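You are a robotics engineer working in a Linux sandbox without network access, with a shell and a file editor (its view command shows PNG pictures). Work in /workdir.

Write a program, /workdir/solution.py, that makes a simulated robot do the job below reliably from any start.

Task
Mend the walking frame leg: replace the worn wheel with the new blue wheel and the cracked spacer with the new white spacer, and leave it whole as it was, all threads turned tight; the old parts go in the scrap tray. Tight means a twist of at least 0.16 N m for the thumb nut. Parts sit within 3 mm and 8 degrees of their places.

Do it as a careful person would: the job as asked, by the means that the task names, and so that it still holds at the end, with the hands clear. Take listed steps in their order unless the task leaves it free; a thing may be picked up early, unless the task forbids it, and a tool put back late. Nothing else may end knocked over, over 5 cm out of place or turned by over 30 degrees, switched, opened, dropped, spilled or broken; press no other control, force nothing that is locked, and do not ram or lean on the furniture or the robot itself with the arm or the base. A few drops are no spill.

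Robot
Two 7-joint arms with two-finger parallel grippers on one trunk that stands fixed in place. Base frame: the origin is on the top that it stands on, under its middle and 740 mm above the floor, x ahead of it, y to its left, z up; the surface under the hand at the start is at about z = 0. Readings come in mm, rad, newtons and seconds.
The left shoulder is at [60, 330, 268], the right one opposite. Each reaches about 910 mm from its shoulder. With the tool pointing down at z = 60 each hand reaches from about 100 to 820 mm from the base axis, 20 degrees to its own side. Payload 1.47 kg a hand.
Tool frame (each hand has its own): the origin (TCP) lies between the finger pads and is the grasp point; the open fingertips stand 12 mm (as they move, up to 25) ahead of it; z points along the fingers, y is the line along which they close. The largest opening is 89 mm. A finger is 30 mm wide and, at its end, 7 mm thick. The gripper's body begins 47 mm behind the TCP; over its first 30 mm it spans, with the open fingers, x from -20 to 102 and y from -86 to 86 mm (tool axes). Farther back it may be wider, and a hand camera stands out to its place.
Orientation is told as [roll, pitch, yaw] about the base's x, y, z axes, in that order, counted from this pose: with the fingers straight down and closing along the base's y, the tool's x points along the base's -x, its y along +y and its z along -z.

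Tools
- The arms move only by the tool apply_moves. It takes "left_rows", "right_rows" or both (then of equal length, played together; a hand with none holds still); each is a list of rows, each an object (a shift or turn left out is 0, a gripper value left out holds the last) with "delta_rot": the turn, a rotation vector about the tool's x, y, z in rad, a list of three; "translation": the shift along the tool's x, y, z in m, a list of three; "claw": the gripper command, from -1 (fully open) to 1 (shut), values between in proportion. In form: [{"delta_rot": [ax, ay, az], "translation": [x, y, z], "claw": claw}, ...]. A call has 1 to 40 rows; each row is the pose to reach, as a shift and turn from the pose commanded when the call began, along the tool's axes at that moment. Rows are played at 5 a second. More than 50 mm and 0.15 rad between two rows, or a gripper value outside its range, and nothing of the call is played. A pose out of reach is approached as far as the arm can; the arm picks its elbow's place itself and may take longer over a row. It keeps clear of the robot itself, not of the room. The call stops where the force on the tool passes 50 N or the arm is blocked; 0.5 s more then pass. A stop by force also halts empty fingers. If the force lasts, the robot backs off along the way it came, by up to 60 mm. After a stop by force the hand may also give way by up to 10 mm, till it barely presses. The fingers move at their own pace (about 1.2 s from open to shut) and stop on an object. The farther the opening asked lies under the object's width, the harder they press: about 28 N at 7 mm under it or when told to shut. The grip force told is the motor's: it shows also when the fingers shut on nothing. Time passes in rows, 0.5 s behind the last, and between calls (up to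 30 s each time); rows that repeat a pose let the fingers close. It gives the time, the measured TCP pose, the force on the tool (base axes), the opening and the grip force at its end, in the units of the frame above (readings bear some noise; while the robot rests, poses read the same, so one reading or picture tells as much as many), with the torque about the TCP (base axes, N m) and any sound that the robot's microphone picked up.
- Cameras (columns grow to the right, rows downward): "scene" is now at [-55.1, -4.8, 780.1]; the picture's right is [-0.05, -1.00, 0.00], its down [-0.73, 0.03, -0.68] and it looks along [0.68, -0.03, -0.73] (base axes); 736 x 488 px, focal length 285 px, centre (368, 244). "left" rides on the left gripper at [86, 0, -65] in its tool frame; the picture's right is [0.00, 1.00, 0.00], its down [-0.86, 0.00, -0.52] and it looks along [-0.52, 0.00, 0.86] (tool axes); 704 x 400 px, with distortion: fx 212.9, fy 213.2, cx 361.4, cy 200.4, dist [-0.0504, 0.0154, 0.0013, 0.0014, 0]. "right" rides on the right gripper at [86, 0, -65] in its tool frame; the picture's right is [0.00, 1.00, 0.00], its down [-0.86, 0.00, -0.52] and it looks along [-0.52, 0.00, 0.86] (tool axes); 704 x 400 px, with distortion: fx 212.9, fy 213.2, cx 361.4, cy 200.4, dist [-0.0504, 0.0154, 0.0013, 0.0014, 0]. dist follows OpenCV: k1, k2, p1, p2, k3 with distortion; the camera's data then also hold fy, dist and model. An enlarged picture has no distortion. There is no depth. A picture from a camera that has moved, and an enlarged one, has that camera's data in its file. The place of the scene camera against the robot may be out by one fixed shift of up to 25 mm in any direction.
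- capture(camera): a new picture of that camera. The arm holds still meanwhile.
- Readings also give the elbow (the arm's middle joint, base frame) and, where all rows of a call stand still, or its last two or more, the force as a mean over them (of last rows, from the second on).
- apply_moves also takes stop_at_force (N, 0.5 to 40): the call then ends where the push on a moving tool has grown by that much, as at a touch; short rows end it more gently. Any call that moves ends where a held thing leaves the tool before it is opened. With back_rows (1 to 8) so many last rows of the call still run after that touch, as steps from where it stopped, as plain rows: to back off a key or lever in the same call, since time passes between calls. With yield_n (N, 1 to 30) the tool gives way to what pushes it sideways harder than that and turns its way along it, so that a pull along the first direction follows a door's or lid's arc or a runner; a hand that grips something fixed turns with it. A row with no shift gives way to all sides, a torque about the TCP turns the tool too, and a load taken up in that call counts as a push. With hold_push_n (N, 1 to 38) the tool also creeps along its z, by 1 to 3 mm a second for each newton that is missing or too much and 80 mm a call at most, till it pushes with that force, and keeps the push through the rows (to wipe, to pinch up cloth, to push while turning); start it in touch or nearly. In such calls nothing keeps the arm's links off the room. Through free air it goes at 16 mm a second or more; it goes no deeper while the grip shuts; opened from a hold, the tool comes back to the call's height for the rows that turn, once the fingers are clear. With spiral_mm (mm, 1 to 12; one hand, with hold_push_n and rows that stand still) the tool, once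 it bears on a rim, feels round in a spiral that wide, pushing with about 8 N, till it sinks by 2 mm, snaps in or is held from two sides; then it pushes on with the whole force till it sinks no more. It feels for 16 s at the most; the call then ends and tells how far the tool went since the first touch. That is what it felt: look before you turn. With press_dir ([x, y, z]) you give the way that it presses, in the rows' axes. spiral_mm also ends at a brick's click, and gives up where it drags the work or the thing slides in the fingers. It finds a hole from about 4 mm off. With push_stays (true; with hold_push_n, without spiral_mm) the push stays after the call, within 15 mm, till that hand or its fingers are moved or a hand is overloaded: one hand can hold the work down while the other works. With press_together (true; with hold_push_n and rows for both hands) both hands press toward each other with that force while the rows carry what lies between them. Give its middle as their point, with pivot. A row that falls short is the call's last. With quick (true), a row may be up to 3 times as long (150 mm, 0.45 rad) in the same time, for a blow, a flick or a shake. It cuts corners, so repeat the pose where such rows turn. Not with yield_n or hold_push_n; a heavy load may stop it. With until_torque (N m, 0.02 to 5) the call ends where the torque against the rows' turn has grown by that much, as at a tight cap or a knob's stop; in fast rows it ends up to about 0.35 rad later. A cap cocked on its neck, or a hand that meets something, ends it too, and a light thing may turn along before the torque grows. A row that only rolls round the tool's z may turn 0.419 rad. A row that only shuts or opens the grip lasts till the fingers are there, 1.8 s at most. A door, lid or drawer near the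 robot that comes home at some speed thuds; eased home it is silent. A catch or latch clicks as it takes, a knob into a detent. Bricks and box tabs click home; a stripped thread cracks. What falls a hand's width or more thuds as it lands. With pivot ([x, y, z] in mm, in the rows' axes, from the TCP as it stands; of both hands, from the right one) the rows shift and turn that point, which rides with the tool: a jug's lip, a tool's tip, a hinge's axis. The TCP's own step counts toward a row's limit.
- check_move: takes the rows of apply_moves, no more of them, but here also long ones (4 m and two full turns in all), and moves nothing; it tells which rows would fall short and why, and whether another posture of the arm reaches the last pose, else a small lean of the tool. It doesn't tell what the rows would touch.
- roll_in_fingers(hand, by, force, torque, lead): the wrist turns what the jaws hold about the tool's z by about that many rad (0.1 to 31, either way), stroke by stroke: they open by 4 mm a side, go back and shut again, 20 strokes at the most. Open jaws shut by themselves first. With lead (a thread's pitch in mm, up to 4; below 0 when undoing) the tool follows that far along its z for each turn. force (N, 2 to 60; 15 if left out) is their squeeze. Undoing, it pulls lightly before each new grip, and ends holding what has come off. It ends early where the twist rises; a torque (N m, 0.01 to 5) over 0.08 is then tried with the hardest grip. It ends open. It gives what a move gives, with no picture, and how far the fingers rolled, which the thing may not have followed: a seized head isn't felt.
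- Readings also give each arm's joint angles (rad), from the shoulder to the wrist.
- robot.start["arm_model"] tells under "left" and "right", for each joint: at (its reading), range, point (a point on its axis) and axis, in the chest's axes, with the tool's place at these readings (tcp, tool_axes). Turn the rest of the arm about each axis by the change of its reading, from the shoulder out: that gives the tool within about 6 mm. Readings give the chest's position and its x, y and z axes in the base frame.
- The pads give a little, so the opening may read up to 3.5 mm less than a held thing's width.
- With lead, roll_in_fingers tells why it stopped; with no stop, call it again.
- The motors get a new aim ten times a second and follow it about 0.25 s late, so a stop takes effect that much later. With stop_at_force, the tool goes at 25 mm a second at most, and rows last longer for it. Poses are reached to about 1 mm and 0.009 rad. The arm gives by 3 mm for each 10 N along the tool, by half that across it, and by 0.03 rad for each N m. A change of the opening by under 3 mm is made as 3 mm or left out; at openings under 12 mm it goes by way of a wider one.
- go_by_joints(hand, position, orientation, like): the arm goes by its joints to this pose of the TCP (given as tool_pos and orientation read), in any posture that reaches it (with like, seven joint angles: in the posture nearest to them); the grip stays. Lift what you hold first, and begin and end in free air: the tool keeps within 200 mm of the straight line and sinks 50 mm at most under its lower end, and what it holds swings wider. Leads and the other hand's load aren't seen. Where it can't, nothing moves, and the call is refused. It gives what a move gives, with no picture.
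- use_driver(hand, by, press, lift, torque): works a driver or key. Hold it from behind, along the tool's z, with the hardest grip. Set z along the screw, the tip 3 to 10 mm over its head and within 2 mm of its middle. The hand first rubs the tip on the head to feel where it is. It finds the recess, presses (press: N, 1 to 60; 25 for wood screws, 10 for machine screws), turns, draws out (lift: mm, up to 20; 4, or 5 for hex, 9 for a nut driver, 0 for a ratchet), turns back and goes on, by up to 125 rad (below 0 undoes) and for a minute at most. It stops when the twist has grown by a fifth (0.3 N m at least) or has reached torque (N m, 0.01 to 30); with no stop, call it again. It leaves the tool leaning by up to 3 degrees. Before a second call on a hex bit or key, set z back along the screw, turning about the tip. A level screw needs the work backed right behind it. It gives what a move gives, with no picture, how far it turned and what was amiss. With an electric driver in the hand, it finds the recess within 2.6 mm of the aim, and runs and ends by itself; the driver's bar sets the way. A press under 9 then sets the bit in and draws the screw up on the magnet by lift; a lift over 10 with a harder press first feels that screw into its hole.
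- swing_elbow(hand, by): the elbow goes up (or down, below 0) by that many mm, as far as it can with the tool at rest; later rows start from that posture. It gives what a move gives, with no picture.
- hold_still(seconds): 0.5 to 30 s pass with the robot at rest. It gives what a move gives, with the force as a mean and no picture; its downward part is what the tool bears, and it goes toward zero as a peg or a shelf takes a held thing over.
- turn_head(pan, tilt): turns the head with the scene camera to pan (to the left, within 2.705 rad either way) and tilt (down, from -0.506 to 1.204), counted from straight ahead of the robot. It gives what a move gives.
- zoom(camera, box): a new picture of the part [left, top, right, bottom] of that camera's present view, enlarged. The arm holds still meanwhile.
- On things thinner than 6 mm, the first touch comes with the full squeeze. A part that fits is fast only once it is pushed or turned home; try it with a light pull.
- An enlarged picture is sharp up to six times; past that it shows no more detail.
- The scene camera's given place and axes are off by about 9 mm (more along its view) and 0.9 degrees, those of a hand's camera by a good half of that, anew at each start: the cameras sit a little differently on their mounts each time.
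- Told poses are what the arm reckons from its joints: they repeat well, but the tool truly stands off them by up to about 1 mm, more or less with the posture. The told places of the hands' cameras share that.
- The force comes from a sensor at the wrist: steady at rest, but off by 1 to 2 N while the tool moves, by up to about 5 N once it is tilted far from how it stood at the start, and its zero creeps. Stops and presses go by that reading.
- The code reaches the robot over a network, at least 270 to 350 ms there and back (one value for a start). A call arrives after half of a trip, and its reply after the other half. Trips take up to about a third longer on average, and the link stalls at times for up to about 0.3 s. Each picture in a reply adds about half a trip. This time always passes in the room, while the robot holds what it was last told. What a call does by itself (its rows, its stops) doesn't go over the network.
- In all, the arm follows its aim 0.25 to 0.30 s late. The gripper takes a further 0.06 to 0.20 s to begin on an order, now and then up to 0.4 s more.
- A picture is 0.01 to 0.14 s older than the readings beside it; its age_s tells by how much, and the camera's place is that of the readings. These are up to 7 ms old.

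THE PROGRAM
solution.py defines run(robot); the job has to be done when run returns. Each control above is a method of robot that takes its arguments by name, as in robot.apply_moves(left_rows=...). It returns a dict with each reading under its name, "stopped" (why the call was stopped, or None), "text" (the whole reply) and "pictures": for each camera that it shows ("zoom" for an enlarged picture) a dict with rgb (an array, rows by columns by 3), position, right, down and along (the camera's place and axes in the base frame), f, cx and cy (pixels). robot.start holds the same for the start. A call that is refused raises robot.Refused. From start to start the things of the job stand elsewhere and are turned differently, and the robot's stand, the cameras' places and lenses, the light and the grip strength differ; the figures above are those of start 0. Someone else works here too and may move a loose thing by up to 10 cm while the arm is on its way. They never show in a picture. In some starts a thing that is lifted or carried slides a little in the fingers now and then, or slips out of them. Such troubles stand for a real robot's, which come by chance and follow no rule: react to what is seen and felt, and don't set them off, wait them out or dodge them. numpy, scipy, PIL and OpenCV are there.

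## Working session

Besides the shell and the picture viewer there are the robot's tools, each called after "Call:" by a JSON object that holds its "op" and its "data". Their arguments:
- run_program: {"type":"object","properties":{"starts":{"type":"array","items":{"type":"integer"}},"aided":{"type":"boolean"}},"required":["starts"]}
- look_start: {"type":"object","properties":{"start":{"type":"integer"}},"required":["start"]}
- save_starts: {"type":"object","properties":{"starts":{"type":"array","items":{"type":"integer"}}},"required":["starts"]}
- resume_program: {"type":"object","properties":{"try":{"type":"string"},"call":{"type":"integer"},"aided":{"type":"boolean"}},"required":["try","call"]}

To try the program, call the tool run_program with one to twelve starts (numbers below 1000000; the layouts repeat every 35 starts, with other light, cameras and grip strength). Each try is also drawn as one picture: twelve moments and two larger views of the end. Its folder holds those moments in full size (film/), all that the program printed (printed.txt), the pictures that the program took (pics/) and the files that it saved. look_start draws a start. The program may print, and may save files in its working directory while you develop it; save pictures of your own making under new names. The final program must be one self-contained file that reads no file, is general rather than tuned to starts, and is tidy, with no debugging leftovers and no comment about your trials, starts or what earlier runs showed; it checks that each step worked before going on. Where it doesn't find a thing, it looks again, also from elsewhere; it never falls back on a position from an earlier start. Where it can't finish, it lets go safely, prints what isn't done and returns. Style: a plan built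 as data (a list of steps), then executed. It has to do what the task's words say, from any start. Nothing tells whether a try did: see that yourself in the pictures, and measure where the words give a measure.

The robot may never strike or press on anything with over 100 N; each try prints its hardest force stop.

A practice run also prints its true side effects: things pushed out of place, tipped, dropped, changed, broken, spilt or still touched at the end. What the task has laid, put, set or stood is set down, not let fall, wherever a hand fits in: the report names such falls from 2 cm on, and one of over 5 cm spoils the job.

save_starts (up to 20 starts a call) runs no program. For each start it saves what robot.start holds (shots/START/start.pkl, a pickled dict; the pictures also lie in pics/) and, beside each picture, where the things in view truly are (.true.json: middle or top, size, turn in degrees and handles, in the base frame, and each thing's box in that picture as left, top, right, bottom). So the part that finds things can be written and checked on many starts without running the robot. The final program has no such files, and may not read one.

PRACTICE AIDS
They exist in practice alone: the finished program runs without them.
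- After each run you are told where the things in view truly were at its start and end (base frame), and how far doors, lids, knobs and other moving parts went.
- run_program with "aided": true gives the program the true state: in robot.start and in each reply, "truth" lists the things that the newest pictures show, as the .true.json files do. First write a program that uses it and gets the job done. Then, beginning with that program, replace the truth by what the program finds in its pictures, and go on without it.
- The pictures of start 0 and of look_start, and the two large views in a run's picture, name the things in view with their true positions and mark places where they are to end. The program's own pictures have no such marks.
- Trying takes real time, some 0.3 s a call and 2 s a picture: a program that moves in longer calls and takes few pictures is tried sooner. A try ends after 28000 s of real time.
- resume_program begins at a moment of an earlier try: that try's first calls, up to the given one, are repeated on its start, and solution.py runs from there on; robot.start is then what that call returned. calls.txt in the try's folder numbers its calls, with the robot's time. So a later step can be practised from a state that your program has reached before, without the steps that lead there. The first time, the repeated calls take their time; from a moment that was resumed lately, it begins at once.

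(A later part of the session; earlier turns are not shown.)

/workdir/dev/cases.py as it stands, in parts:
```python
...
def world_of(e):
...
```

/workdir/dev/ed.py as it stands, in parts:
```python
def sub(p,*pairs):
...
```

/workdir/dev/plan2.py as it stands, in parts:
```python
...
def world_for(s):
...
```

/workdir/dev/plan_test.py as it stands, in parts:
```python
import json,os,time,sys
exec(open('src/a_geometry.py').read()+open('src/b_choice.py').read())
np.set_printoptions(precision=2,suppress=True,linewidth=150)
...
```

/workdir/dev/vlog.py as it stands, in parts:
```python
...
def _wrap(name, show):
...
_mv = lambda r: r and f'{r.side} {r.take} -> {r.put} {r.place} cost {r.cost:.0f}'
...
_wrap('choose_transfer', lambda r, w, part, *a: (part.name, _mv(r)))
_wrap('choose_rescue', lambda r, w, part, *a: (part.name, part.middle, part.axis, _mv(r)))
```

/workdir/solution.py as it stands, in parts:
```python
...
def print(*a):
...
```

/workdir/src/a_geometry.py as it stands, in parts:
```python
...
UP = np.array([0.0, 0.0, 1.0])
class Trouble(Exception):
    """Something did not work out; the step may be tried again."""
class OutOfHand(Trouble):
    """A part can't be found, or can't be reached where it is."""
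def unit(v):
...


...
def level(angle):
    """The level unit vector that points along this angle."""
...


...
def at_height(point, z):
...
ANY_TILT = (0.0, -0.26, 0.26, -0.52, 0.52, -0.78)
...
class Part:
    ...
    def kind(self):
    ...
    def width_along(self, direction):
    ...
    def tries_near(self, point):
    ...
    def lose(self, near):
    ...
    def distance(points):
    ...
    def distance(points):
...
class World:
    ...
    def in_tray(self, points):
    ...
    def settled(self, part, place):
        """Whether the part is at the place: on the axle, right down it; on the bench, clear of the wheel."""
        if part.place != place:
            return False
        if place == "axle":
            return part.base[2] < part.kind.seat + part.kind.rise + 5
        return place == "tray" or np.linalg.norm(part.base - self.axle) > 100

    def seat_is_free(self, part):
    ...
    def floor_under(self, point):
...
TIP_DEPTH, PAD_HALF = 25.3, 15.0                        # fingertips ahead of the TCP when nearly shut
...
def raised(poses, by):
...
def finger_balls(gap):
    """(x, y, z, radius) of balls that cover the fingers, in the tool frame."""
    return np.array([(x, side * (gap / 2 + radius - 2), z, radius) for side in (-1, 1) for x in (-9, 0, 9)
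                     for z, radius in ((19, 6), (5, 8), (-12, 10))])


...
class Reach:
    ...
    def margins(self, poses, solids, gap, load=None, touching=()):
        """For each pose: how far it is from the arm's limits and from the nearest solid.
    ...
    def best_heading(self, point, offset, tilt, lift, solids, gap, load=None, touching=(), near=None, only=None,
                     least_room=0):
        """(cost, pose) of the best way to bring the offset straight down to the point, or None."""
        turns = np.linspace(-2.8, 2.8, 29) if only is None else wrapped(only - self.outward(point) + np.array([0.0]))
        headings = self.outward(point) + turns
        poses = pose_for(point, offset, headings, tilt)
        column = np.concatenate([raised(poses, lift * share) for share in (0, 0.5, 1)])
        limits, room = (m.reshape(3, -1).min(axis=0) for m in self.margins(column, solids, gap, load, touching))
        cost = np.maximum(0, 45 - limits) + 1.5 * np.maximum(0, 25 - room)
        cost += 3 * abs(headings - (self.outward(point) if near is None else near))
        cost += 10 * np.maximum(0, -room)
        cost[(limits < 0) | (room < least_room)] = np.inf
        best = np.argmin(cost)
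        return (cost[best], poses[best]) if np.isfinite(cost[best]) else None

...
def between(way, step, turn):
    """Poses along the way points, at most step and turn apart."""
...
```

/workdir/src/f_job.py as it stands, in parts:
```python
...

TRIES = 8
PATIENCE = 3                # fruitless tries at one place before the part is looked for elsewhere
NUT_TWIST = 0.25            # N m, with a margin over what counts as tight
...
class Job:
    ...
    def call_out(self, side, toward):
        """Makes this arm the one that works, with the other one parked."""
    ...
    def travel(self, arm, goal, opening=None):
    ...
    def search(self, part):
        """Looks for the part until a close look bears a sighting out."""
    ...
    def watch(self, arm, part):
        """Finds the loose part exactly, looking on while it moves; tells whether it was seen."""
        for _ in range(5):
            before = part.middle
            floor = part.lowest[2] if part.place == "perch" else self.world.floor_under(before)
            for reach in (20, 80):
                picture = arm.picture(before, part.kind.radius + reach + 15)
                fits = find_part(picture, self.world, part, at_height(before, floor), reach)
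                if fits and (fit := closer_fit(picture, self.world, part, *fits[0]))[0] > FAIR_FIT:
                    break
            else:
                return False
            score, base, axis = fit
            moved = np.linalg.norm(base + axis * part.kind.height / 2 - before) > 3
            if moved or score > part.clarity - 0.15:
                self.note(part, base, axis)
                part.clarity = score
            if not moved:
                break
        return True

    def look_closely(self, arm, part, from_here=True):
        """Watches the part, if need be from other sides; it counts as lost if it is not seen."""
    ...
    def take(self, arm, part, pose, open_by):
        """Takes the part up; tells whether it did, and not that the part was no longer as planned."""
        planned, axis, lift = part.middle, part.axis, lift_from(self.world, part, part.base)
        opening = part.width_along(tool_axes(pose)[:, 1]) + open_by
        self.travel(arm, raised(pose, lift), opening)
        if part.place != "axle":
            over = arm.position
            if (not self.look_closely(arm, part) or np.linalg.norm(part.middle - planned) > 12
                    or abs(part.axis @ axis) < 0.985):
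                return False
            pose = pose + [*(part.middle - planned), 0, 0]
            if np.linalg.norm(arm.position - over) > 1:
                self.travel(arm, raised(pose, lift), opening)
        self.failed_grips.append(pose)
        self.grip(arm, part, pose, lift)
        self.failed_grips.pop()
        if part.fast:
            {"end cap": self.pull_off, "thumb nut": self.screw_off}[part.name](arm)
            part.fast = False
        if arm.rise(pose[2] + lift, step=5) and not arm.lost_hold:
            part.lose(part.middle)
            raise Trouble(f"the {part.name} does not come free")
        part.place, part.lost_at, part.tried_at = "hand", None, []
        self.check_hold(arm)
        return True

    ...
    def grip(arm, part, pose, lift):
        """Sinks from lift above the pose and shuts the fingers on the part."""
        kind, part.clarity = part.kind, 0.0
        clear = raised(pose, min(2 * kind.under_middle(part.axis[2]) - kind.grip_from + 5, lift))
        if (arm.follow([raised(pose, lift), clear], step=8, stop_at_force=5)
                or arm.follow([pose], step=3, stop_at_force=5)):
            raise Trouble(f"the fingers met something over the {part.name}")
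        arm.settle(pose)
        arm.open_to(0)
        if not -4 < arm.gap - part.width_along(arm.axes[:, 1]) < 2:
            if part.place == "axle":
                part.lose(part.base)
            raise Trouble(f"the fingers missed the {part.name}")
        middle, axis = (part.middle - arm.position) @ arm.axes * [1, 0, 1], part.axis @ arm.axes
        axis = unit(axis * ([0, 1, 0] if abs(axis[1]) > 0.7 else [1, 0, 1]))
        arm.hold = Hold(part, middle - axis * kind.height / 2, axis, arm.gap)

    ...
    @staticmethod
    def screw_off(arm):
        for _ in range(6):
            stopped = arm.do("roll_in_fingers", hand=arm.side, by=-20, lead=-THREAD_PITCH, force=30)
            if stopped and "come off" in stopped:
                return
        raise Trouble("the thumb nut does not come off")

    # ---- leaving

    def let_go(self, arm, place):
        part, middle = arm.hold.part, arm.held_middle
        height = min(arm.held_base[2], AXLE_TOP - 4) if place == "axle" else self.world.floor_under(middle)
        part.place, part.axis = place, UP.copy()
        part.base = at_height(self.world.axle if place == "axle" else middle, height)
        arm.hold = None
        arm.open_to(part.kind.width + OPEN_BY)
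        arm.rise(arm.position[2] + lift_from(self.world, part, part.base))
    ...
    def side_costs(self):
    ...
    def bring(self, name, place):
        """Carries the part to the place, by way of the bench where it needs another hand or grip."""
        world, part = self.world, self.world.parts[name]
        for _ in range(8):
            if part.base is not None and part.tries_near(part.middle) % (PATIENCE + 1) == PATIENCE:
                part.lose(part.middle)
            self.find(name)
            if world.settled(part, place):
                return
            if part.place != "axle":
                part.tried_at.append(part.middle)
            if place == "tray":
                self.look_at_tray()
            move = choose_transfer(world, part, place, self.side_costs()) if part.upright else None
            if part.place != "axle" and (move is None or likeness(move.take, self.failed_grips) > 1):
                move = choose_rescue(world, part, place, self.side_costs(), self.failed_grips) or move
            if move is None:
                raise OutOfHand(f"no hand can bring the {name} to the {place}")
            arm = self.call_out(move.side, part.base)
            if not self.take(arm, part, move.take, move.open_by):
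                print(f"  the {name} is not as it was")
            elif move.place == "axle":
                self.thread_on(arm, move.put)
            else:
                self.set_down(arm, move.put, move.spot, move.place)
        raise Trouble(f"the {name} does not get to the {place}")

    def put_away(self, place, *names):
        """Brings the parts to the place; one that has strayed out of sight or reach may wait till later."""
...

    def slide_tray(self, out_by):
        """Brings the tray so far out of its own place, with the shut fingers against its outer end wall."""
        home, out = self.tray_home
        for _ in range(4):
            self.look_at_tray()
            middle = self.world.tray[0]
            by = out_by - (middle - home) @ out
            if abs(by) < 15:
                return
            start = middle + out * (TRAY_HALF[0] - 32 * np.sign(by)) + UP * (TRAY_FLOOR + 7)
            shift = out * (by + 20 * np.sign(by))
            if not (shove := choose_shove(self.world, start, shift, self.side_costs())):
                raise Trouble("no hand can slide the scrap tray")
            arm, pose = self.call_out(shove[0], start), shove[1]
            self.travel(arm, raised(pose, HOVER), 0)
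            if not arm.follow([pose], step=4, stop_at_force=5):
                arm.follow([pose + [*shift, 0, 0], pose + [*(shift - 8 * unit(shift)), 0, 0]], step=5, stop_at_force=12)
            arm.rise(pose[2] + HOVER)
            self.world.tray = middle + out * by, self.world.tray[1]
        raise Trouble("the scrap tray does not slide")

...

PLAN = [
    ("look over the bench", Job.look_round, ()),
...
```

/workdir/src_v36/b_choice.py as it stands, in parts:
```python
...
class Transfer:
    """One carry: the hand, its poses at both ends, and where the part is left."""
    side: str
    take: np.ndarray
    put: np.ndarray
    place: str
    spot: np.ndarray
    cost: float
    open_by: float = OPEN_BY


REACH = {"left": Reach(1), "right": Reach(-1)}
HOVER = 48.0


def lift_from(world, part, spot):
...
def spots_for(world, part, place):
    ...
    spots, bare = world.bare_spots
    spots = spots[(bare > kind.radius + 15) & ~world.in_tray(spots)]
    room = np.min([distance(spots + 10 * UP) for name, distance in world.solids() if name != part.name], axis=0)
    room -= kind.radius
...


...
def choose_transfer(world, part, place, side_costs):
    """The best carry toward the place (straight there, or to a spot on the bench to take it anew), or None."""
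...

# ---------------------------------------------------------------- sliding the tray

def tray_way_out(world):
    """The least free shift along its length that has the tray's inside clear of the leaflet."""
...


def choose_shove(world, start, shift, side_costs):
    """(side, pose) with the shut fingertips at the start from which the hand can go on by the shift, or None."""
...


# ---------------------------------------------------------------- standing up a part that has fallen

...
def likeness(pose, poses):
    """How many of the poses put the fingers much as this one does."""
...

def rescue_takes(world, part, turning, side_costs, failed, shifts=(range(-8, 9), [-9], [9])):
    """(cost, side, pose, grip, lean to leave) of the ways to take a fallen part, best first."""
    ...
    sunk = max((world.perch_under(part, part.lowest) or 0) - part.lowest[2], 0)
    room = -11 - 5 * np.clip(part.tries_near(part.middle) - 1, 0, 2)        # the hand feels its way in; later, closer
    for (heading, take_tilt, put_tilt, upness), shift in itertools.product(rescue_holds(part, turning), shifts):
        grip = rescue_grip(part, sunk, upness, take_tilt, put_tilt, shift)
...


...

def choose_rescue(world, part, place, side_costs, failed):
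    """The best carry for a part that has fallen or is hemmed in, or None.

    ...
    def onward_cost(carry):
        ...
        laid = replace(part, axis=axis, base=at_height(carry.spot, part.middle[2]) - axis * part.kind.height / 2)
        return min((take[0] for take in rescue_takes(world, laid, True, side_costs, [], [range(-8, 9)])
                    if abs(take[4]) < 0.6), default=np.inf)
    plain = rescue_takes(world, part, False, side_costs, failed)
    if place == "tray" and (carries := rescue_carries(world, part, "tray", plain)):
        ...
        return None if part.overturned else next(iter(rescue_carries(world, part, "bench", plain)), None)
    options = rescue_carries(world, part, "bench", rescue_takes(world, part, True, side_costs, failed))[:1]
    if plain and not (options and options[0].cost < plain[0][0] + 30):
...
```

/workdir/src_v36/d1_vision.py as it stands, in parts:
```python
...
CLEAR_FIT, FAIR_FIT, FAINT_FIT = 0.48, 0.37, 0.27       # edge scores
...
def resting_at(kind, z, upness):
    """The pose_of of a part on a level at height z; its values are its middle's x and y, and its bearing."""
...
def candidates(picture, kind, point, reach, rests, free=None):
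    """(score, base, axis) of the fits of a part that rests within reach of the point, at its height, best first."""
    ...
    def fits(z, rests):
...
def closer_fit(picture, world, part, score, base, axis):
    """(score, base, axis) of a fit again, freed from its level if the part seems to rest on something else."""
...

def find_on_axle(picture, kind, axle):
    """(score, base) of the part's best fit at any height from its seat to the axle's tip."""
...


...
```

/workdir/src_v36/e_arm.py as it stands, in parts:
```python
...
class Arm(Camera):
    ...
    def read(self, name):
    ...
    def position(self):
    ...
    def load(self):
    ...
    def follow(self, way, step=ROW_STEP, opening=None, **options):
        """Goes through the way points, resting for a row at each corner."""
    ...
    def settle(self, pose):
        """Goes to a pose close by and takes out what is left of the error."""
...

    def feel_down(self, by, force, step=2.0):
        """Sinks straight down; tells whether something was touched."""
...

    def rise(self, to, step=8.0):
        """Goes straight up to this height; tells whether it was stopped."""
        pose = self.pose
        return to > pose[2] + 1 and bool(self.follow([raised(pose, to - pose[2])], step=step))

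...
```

View /workdir/m.png

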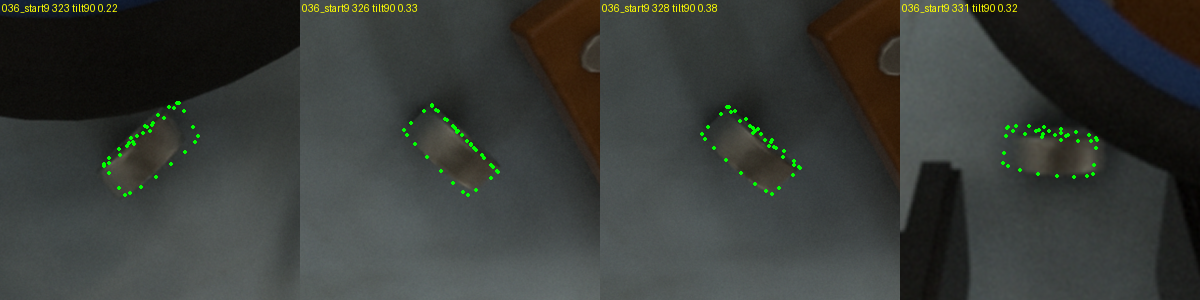

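```bash
cd /workdir && cat > /tmp/e3.py <<'E'
import sys; sys.path.insert(0,'dev')
from ed import sub
sub('src/a_geometry.py',
('''        """Whether the part is at the place: on the axle, right down it; on the bench, clear of the wheel."""''',
 '''        """Whether the part is at the place: on the axle, right down it; on the bench, ready to be taken."""'''),
('''        return place == "tray" or np.linalg.norm(part.base - self.axle) > 100
''','''        return place == "tray" or part.upright and not part.tried_at and np.linalg.norm(part.base - self.axle) > 110

    @property
    def wheel_is_on(self):
        return any(part.kind.is_wheel and part.place == "axle" for part in self.parts.values())
'''),
('''    """(x, y, z, radius) of balls that cover the fingers, in the tool frame."""
    return np.array([(x, side * (gap / 2 + radius - 2), z, radius) for side in (-1, 1) for x in (-9, 0, 9)
                     for z, radius in ((19, 6), (5, 8), (-12, 10))])
''','''    """(x, y, z, radius) of balls that cover the fingers and the way that their tips close, in the tool frame."""
    rows = ((-5, 17, 3), (4, 19, 6), (6, 5, 8), (8, -12, 10))
    return np.array([(x, side * (gap / 2 + y), z, radius)
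                     for side in (-1, 1) for x in (-9, 0, 9) for y, z, radius in rows])
'''),
('''        limits, room = (m.reshape(3, -1).min(axis=0) for m in self.margins(column, solids, gap, load, touching))
''','''        limits, rooms = (m.reshape(3, -1) for m in self.margins(column, solids, gap, load, touching))
        limits, room = limits.min(axis=0), rooms.min(axis=0)
'''),
('''        cost[(limits < 0) | (room < least_room)] = np.inf''','''        cost[(limits < 0) | (room < least_room) | (rooms[-1] < -2)] = np.inf'''))

s=open('src/b_choice.py').read()
a=s.index('# ---------------------------------------------------------------- sliding the tray'); b=s.index('def tray_way_out')
s=s[:a]+'# ---------------------------------------------------------------- pushing things with the shut fingers\n\n'+s[b:]
a=s.index('def choose_shove'); b=s.index('# ---------------------------------------------------------------- standing up')
s=s[:a]+'''def choose_shove(world, start, shift, side_costs, moving):
    """The best push of the fingertips from the start on by the shift, or None; moving names what is pushed."""
    solids, options = world.solids(), []
    staying = [solid for solid in solids if solid[0] not in moving]
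    for (side, reach), tilt in itertools.product(REACH.items(), ANY_TILT):
        tip = np.array([PAD_HALF * np.sign(tilt), 0, TIP_DEPTH])
        if found := reach.best_heading(start, tip, tilt, HOVER, solids, 0, least_room=SNUG):
            cost, end = found[0] + side_costs[side] + 45 * abs(tilt), found[1] + [*shift, 0, 0]
            limits, room = reach.margins(between([found[1], end, raised(end, HOVER)], 12, 1), staying, 0)
            if limits.min() > 0 and room.min() > SNUG:
                options.append(Transfer(side, found[1], end, "aside", start + shift, cost))
    return min(options, key=lambda option: option.cost, default=None)


def choose_nudge(world, part, side_costs):
    """The best push that gets a hemmed-in part further into the open, or None."""
    others = [distance for name, distance in world.solids() if name != part.name]
    size, ways = np.hypot(part.kind.radius, part.kind.height / 2), []
    for angle, length in itertools.product(np.arange(24) * np.pi / 12, (35, 65, 100)):
        path = at_height(part.middle, 10) + level(angle) * np.linspace(0, length, 12)[:, None]
        low, high = (np.min([distance(path + z * UP) for distance in others], axis=0) for z in (0, 65))
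        room = np.minimum(low, high + 10)
        if low.min() > min(low[0], size) - 1.5 and room[-1] > room[0] + 8:
            ways.append((0.12 * length - min(room[-1], 60), angle, length))
    for (_, angle, length), behind in itertools.product(sorted(ways)[:30], (size + 12, size + 22)):
        start = at_height(part.middle - level(angle) * behind, world.floor_under(part.middle) + 3)
        if move := choose_shove(world, start, level(angle) * (length + behind - size - 10), side_costs, [part.name]):
            return replace(move, spot=part.base + level(angle) * length)
    return None


'''+s[b:]
s+='''

def choose_move(world, part, place, side_costs, failed):
    """The safest next move that gets the part on toward the place, or None.

    Beside a wheel on the axle nothing is tried that is tight: there is more room once that wheel is off.
    """
    carry = choose_transfer(world, part, place, side_costs) if part.upright else None
    if part.place == "axle" or carry and likeness(carry.take, failed) < 2:
        return carry
    move = choose_rescue(world, part, place, side_costs, failed, SNUG)
    misses = sum(np.linalg.norm((pose[:3] - part.middle)[:2]) < 30 for pose in failed)
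    if part.place != "perch" and not part.kind.is_wheel:
        if move is None or misses > 1 and part.tries_near(part.middle) % 2:
            move = choose_nudge(world, part, side_costs) or move
        if world.wheel_is_on and np.linalg.norm(part.base - world.axle) < 150:
            return move
    return move or choose_rescue(world, part, place, side_costs, failed, TIGHT) or carry
'''
open('src/b_choice.py','w').write(s)
sub('src/b_choice.py',
('''    """One carry: the hand, its poses at both ends, and where the part is left."""''',
 '''    """One carry or push: the hand, its poses at both ends, and where the part is left."""'''),
('''HOVER = 48.0
''','''HOVER = 48.0
SNUG, TIGHT = -4.0, -11.0       # room for a hand that feels its way: it uses up the spare, or may even touch
'''),
('''    spots = spots[(bare > kind.radius + 15) & ~world.in_tray(spots)]
''','''    spots = spots[(bare > kind.radius + 15) & ~world.in_tray(spots) & (np.linalg.norm(spots - world.axle, axis=1) > 120)]
'''),
('''def rescue_takes(world, part, turning, side_costs, failed, shifts''','''def rescue_takes(world, part, turning, side_costs, failed, room, shifts'''),
('''    room = -11 - 5 * np.clip(part.tries_near(part.middle) - 1, 0, 2)        # the hand feels its way in; later, closer
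''',''),
('''def choose_rescue(world, part, place, side_costs, failed):''','''def choose_rescue(world, part, place, side_costs, failed, room):'''),
('''rescue_takes(world, laid, True, side_costs, [], [range(-8, 9)])''','''rescue_takes(world, laid, True, side_costs, [], SNUG, [range(-8, 9)])'''),
('''rescue_takes(world, part, False, side_costs, failed)''','''rescue_takes(world, part, False, side_costs, failed, room)'''),
('''rescue_takes(world, part, True, side_costs, failed))''','''rescue_takes(world, part, True, side_costs, failed, room))'''))

sub('src/d1_vision.py',
('''def find_on_axle(''','''def is_another(picture, world, part, score, base, axis):
    """Whether one of the other loose small parts, moved to this place, would fit the picture better."""
    foot = replace(part, base=base, axis=axis).lowest
    others = [other.kind for other in world.parts.values()
              if other is not part and other.place != "axle" and not (other.kind.is_wheel or part.kind.is_wheel)]
    return any(fit[0] > score + 0.02 for kind in others for fit in candidates(picture, kind, foot, 10, kind.rests))


def find_on_axle('''))

sub('src/e_arm.py',
('''    def rise(self, to, step=8.0):''','''    def rise(self, to, step=8.0, **options):'''),
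('''self.follow([raised(pose, to - pose[2])], step=step))''','''self.follow([raised(pose, to - pose[2])], step=step, **options))'''),
('''    def feel_down(self''','''    def feel_to(self, way, step):
        """Feels its way down through the way points; tells whether it got to the last, or all but."""
        return not self.follow(way, step=step, stop_at_force=5) or self.position[2] < way[-1][2] + 2.5

    def feel_down(self'''))

s=open('src/f_job.py').read()
a=s.index('PLAN = ['); 
s=s[:a]+'''TAKE_APART = [
    ("look over the bench", Job.look_round, ()),
    ("find the blue wheel", Job.find, ("blue wheel",)),
    ("find the white spacer", Job.find, ("white spacer",)),
    ("see that the scrap tray is free", Job.uncover_tray, ()),
    ("pull off the end cap", Job.put_away, ("bench", "end cap")),
    ("unscrew the thumb nut", Job.put_away, ("bench", "thumb nut")),
    ("lift off the steel collar", Job.put_away, ("bench", "steel collar")),
    ("lift off the worn wheel", Job.put_away, ("tray", "worn wheel")),
    ("lift off the cracked spacer", Job.put_away, ("tray", "cracked spacer")),
]
PUT_TOGETHER = [
    ("gather what has strayed", Job.put_away, ("bench", "steel collar", "thumb nut", "end cap")),
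    ("gather the scrap", Job.put_away, ("tray", "worn wheel", "cracked spacer")),
    ("fit the white spacer", Job.bring, ("white spacer", "axle")),
    ("fit the blue wheel", Job.bring, ("blue wheel", "axle")),
    ("refit the steel collar", Job.bring, ("steel collar", "axle")),
    ("screw the thumb nut on tight", Job.tighten_nut, ()),
    ("press the end cap on", Job.press_cap, ()),
    ("leave the worn wheel in the scrap tray", Job.bring, ("worn wheel", "tray")),
    ("leave the cracked spacer in the scrap tray", Job.bring, ("cracked spacer", "tray")),
    ("leave the scrap tray in its place", Job.return_tray, ()),
    ("take the hands clear", Job.park, ()),
]
PLAN = TAKE_APART + PUT_TOGETHER
# For a part that can't be seen or reached once the blue wheel is on.
DETOUR = [
    ("take the blue wheel off again", Job.take_off, ("end cap", "thumb nut", "steel collar", "blue wheel")),
] + PUT_TOGETHER


def attempt(job, action, arguments=()):
    """Carries out the action; prints and gives what went wrong, if anything did."""
    try:
        action(job, *arguments)
        return None
    except (Trouble, job.robot.Refused) as trouble:
        print(f"  {trouble}")
        return trouble


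def run(robot):
    job, steps, failures, detours = Job(robot), PLAN, 0, 0
    while steps and failures < TRIES:
        words, action, arguments = steps[0]
        if not (trouble := attempt(job, action, arguments)):
            print("done:", words)
            steps, failures = steps[1:], 0
            continue
        attempt(job, Job.recover)
        failures += 1
        if isinstance(trouble, OutOfHand) and job.world.parts["blue wheel"].place == "axle" and detours < DETOURS:
            steps, failures, detours = DETOUR, 0, detours + 1
    if steps:
        attempt(job, Job.park)
        print("not done:", "; ".join(step[0] for step in steps))
'''
open('src/f_job.py','w').write(s)
sub('src/f_job.py',
('''TRIES = 8
''','''TRIES, DETOURS = 8, 2
'''),
('''                if fits and (fit := closer_fit(picture, self.world, part, *fits[0]))[0] > FAIR_FIT:
                    break
''','''                if fits and (fit := closer_fit(picture, self.world, part, *fits[0]))[0] > FAIR_FIT:
                    if part.lost_at is None or not is_another(picture, self.world, part, *fit):
                        break
'''),
('''        if arm.rise(pose[2] + lift, step=5) and not arm.lost_hold:
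            part.lose(part.middle)
            raise Trouble(f"the {part.name} does not come free")
''','''        if arm.rise(pose[2] + lift, step=5, stop_at_force=25) and not arm.lost_hold:
            part.lose(part.middle)
            raise Trouble(f"the {part.name} does not come free")
        if part.place == "axle" and part.kind.is_wheel:     # what lay under it is worth new tries
            for other in self.world.parts.values():
                del other.tried_at[:-1]
'''),
('''        if (arm.follow([raised(pose, lift), clear], step=8, stop_at_force=5)
                or arm.follow([pose], step=3, stop_at_force=5)):
            raise Trouble(f"the fingers met something over the {part.name}")
        arm.settle(pose)
''','''        if not (arm.feel_to([raised(pose, lift), clear], 8) and arm.feel_to([pose], 3)):
            raise Trouble(f"the fingers met something over the {part.name}")
        if not arm.reply["stopped"]:
            arm.settle(pose)
'''),
('''    # ---- leaving
''','''    def shove(self, move):
        """Sets the shut fingers down, pushes with them, and lifts them clear; gives the arm."""
        arm = self.call_out(move.side, move.take[:3])
        self.travel(arm, raised(move.take, HOVER), 0)
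        if arm.feel_to([move.take], 4):
            eased = move.put - [*(6 * unit((move.put - move.take)[:3])), 0, 0]
            arm.follow([move.put, eased], step=4, stop_at_force=12)
        arm.rise(move.take[2] + HOVER, step=5, stop_at_force=25)
        return arm

    # ---- leaving
'''),
('''            if part.base is not None and part.tries_near(part.middle) % (PATIENCE + 1) == PATIENCE:
''','''            if world.wheel_is_on and part.place == "bench" and len(part.tried_at) % (PATIENCE + 2) == PATIENCE + 1:
                part.tried_at.append(world.axle)
                raise OutOfHand(f"the wheel may be in the way of the {name}")
            if part.base is not None and part.tries_near(part.middle) % (PATIENCE + 1) == PATIENCE:
'''),
('''            move = choose_transfer(world, part, place, self.side_costs()) if part.upright else None
            if part.place != "axle" and (move is None or likeness(move.take, self.failed_grips) > 1):
                move = choose_rescue(world, part, place, self.side_costs(), self.failed_grips) or move
            if move is None:
                raise OutOfHand(f"no hand can bring the {name} to the {place}")
            arm = self.call_out(move.side, part.base)
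            if not self.take(arm, part, move.take, move.open_by):
''','''            if not (move := choose_move(world, part, place, self.side_costs(), self.failed_grips)):
                raise OutOfHand(f"no hand can bring the {name} to the {place}")
            arm = self.call_out(move.side, part.base)
            if move.place == "aside":
                self.shove(move)
                part.base, part.clarity = move.spot, 0.0
                self.look_closely(arm, part, from_here=False)
            elif not self.take(arm, part, move.take, move.open_by):
'''),
('''    def slide_tray(self''','''    def take_off(self, *names):
        for name in names:
            if self.world.parts[name].place == "axle":
                self.put_away("bench", name)

    def slide_tray(self'''),
('''            shift = out * (by + 20 * np.sign(by))
            if not (shove := choose_shove(self.world, start, shift, self.side_costs())):
                raise Trouble("no hand can slide the scrap tray")
            arm, pose = self.call_out(shove[0], start), shove[1]
            self.travel(arm, raised(pose, HOVER), 0)
            if not arm.follow([pose], step=4, stop_at_force=5):
                arm.follow([pose + [*shift, 0, 0], pose + [*(shift - 8 * unit(shift)), 0, 0]], step=5, stop_at_force=12)
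            arm.rise(pose[2] + HOVER)
            self.world.tray = middle + out * by, self.world.tray[1]
''','''            scrap = [part for part in self.world.parts.values() if part.place == "tray"]
            moving = ["tray", *(part.name for part in scrap)]
            if not (move := choose_shove(self.world, start, out * (by + 16 * np.sign(by)), self.side_costs(), moving)):
                raise Trouble("no hand can slide the scrap tray")
            self.shove(move)
            self.world.tray = middle + out * by, self.world.tray[1]
            for part in scrap:
                part.base = part.base + out * by
'''),
('''and lifts them clear; gives the arm."""''','''and lifts them clear."""'''),
('''stop_at_force=25)
        return arm
''','''stop_at_force=25)
'''))
sub('dev/vlog.py',("_wrap('choose_rescue'","_wrap('choose_nudge', lambda r, w, part, *a: (part.name, part.middle, _mv(r)))\n_wrap('is_another', lambda r, p, w, part, *a: (part.name, r))\n_wrap('choose_rescue'"))
E
python3 /tmp/e3.py && python3 build.py && awk 'length>120' solution.py
cat > /tmp/a9.py <<'E'
import sys,time; sys.path.insert(0,'dev')
from cases import *
import re
WS=pickle.load(open('/workdir/dev/worlds.pkl','rb'))
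def world(d,n):
    L=pickle.load(open('runs/'+d+'/log.pkl','rb')); w=world_of([e for e in L if e['n']<=n][-1]); s=int(d.split('start')[1])%35
    v=WS[s][0]; w.bare_spots=(v['bare_spots'][0]+w.axle-v['axle'],v['bare_spots'][1]); return w
sc=dict(left=0,right=40)
mv=lambda r: r and f'{r.place} {r.side} {r.take} -> {r.put} cost {r.cost:.0f}'
w=world('036_start44',999); out=level(w.tray[1]); out=level(np.radians(93.5)); by=-130
print('tray',mv(choose_shove(w,w.tray[0]+out*147+UP*11,out*(by-16),sc,['tray','worn wheel','cracked spacer'])))
for d in ('032_start24','032_start8','035_start11','035_start7','036_start19','036_start2','036_start29','036_start5','036_start9'):
    T=open('runs/'+d+'/log.txt').read().split('\n'); seen=[]
    for i,l in enumerate(T):
        m=re.match(r'\s+choose_rescue (\w+ \w+) \[(.*?)\] \[(.*?)\]',l)
        if not m or m[1] in seen: continue
        seen.append(m[1]); n=max(int(q[1]) for k in T[:i] if (q:=re.search(r'#(\d+)',k)))
        w=world(d,n); p=w.parts[m[1]]; p.axis=unit(np.array(m[3].split(),float)); p.base=np.array(m[2].split(),float)-p.axis*p.kind.height/2
        t0=time.time(); r=choose_move(w,p,'tray' if m[1].startswith('crack') else 'axle',sc,[])
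        print(d,m[1],p.place,(p.middle-w.axle).round(),'wheel' if w.wheel_is_on else '',mv(r),'%.0fs'%(time.time()-t0))
E
python3 /tmp/a9.py
```

```text
2020 lines
    spots = spots[(bare > kind.radius + 15) & ~world.in_tray(spots) & (np.linalg.norm(spots - world.axle, axis=1) > 120)]
tray aside left [743.34 156.91  40.41   1.75   0.52] -> [752.26  11.18  40.41   1.75   0.52] cost 60
032_start24 cracked spacer perch [ -24. -191.   23.] wheel bench left [ 547.54 -151.56   38.35   -0.01   -0.52] -> [360.1  382.84  27.87  -1.29  -0.52] cost 470 1s
032_start8 cracked spacer bench [  66. -165.    8.]  tray right [ 665.7  -172.7    27.      0.25    0.  ] -> [ 644.11 -400.35   31.      1.07    0.  ] cost 293 3s
035_start11 cracked spacer bench [ 62. -89.  12.]  tray right [611.05 -87.53  29.98   0.85   0.26] -> [ 696.75 -307.66   33.98   -1.54    0.26] cost 457 3s
035_start7 thumb nut bench [-97.  41.   8.] wheel None 2s
036_start19 cracked spacer bench [  74. -221.    8.]  tray right [ 668.37 -223.06   27.      0.96    0.  ] -> [ 713.38 -303.78   31.      1.23    0.  ] cost 247 3s
036_start19 end cap bench [-128.    7.    9.] wheel bench left [461.02  -2.93  27.    -1.32   0.  ] -> [663.78 240.15  27.    -0.15   0.  ] cost 310 1s
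036_start2 end cap bench [ 74. -52.   9.] wheel bench left [620.8  -63.52  27.    -0.22   0.  ] -> [696.61 262.49  27.    -0.3    0.  ] cost 148 1s
036_start2 steel collar bench [-19.  65.   4.] wheel bench left [514.56  69.13  24.41   1.86   0.26] -> [548.43 125.42  24.41   0.78   0.26] cost 212 1s
036_start29 worn wheel bench [ 103. -104.   33.]  bench left [642.86  -7.52  59.9   -1.49  -0.24] -> [615.8  539.65  46.3   -1.44   0.  ] cost 155 0s
036_start29 cracked spacer bench [-61. -63.  12.]  None 1s
036_start5 end cap bench [69. 23.  9.] wheel None 3s
036_start9 steel collar perch [ 12. -23.  92.] wheel None 0s
```

```bash
cd /workdir && python3 - <<'E'
import sys; sys.path.insert(0,'dev')
from ed import sub
sub('src/b_choice.py',('''    spots = spots[(bare > kind.radius + 15) & ~world.in_tray(spots) & (np.linalg.norm(spots - world.axle, axis=1) > 120)]
''','''    off_axle = np.linalg.norm(spots - world.axle, axis=1)
    spots = spots[(bare > kind.radius + 15) & ~world.in_tray(spots) & (off_axle > 120)]
'''))
E
cat > dev/hem2.py <<'E'
# dropped small parts that hug something: which move is chosen?
exec(open('/workdir/dev/plan2.py').read().split("if __name__")[0])
import multiprocessing as mp, collections
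def case(i):
    rng=np.random.default_rng(i); S=[s for s in sorted(WS) if s!=9]; s=S[rng.integers(len(S))]; w=world_for(s)
    name=['end cap','steel collar','white spacer','thumb nut','cracked spacer','cracked spacer'][i%6]
    for n in ('end cap','thumb nut','steel collar','worn wheel','cracked spacer'): w.parts[n].place='hand'
    p=w.parts[name]; k=p.kind; p.place='bench'; u=1 if name=='steel collar' else rng.choice([0,1])
    while True:
        c=w.axle+[rng.uniform(-170,170),rng.uniform(-300,150),0]
        room=min(d(c+UP*10)-(8 if n=='leaflet' else 0) for n,d in w.solids() if n!=name)-k.radius
        if 0<room<15 and not w.in_tray(c): break
    b,a=resting_at(k,0,u)(np.array([[c[0],c[1],rng.uniform(0,6.28)]])); p.base,p.axis=b[0],a[0]
    return s,w,p
def one(i):
    s,w,p=case(i); out=[]; c=(p.middle-w.axle)[:2].round(); sc={'left':0,'right':40}; pl='tray' if p.name.startswith('cr') else 'axle'
    near=min((d(p.middle),n) for n,d in w.solids() if n!=p.name)[1]
    for j in range(3):
        m=choose_move(w,p,pl,sc,[])
        if m is None: out.append('NONE'); break
        if m.place!='aside':
            room=REACH[m.side].margins(m.take[None],[x for x in w.solids() if x[0]!=p.name],p.width_along(level(m.take[3]+np.pi/2))+m.open_by)[1][0]
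            out.append('grip' if room>SNUG else 'tight'); break
        out.append('nudge'); p.base=m.spot
    return i,s,p.name,near,c,' '.join(out)
if __name__=='__main__':
    with mp.Pool(2) as P: R=P.map(one,range(int(sys.argv[1])),1)
    print(collections.Counter(r[-1] for r in R))
    for r in R:
        if not r[-1].endswith('grip'): print(*r)
E
time OMP_NUM_THREADS=1 python3 dev/hem2.py 120
```

```text
Counter({'grip': 110, 'nudge grip': 6, 'tight': 3, 'NONE': 1})
36 14 end cap tube [ -25. -226.] NONE
54 11 end cap tray [  72. -235.] tight
79 3 steel collar tube [  40. -250.] tight
108 0 end cap tube [  45. -247.] tight
real	0m57.970s
user	1m54.244s
sys	0m0.090s
```

```bash
cd /workdir && ls && wc -l src/*.py
```

```text
build.py
dev
m.png
m2.png
m3.png
mont.py
pics
r1.txt
r2.txt
runs
shots
solution.py
src
src_v25
src_v27
src_v31
src_v32
src_v33
src_v35
src_v36
start0
t.py
t2.py
tab.py
  496 src/a_geometry.py
  276 src/b_choice.py
   84 src/c_picture.py
  259 src/d1_vision.py
  114 src/d2_scene.py
  189 src/e_arm.py
  603 src/f_job.py
 2021 total
```

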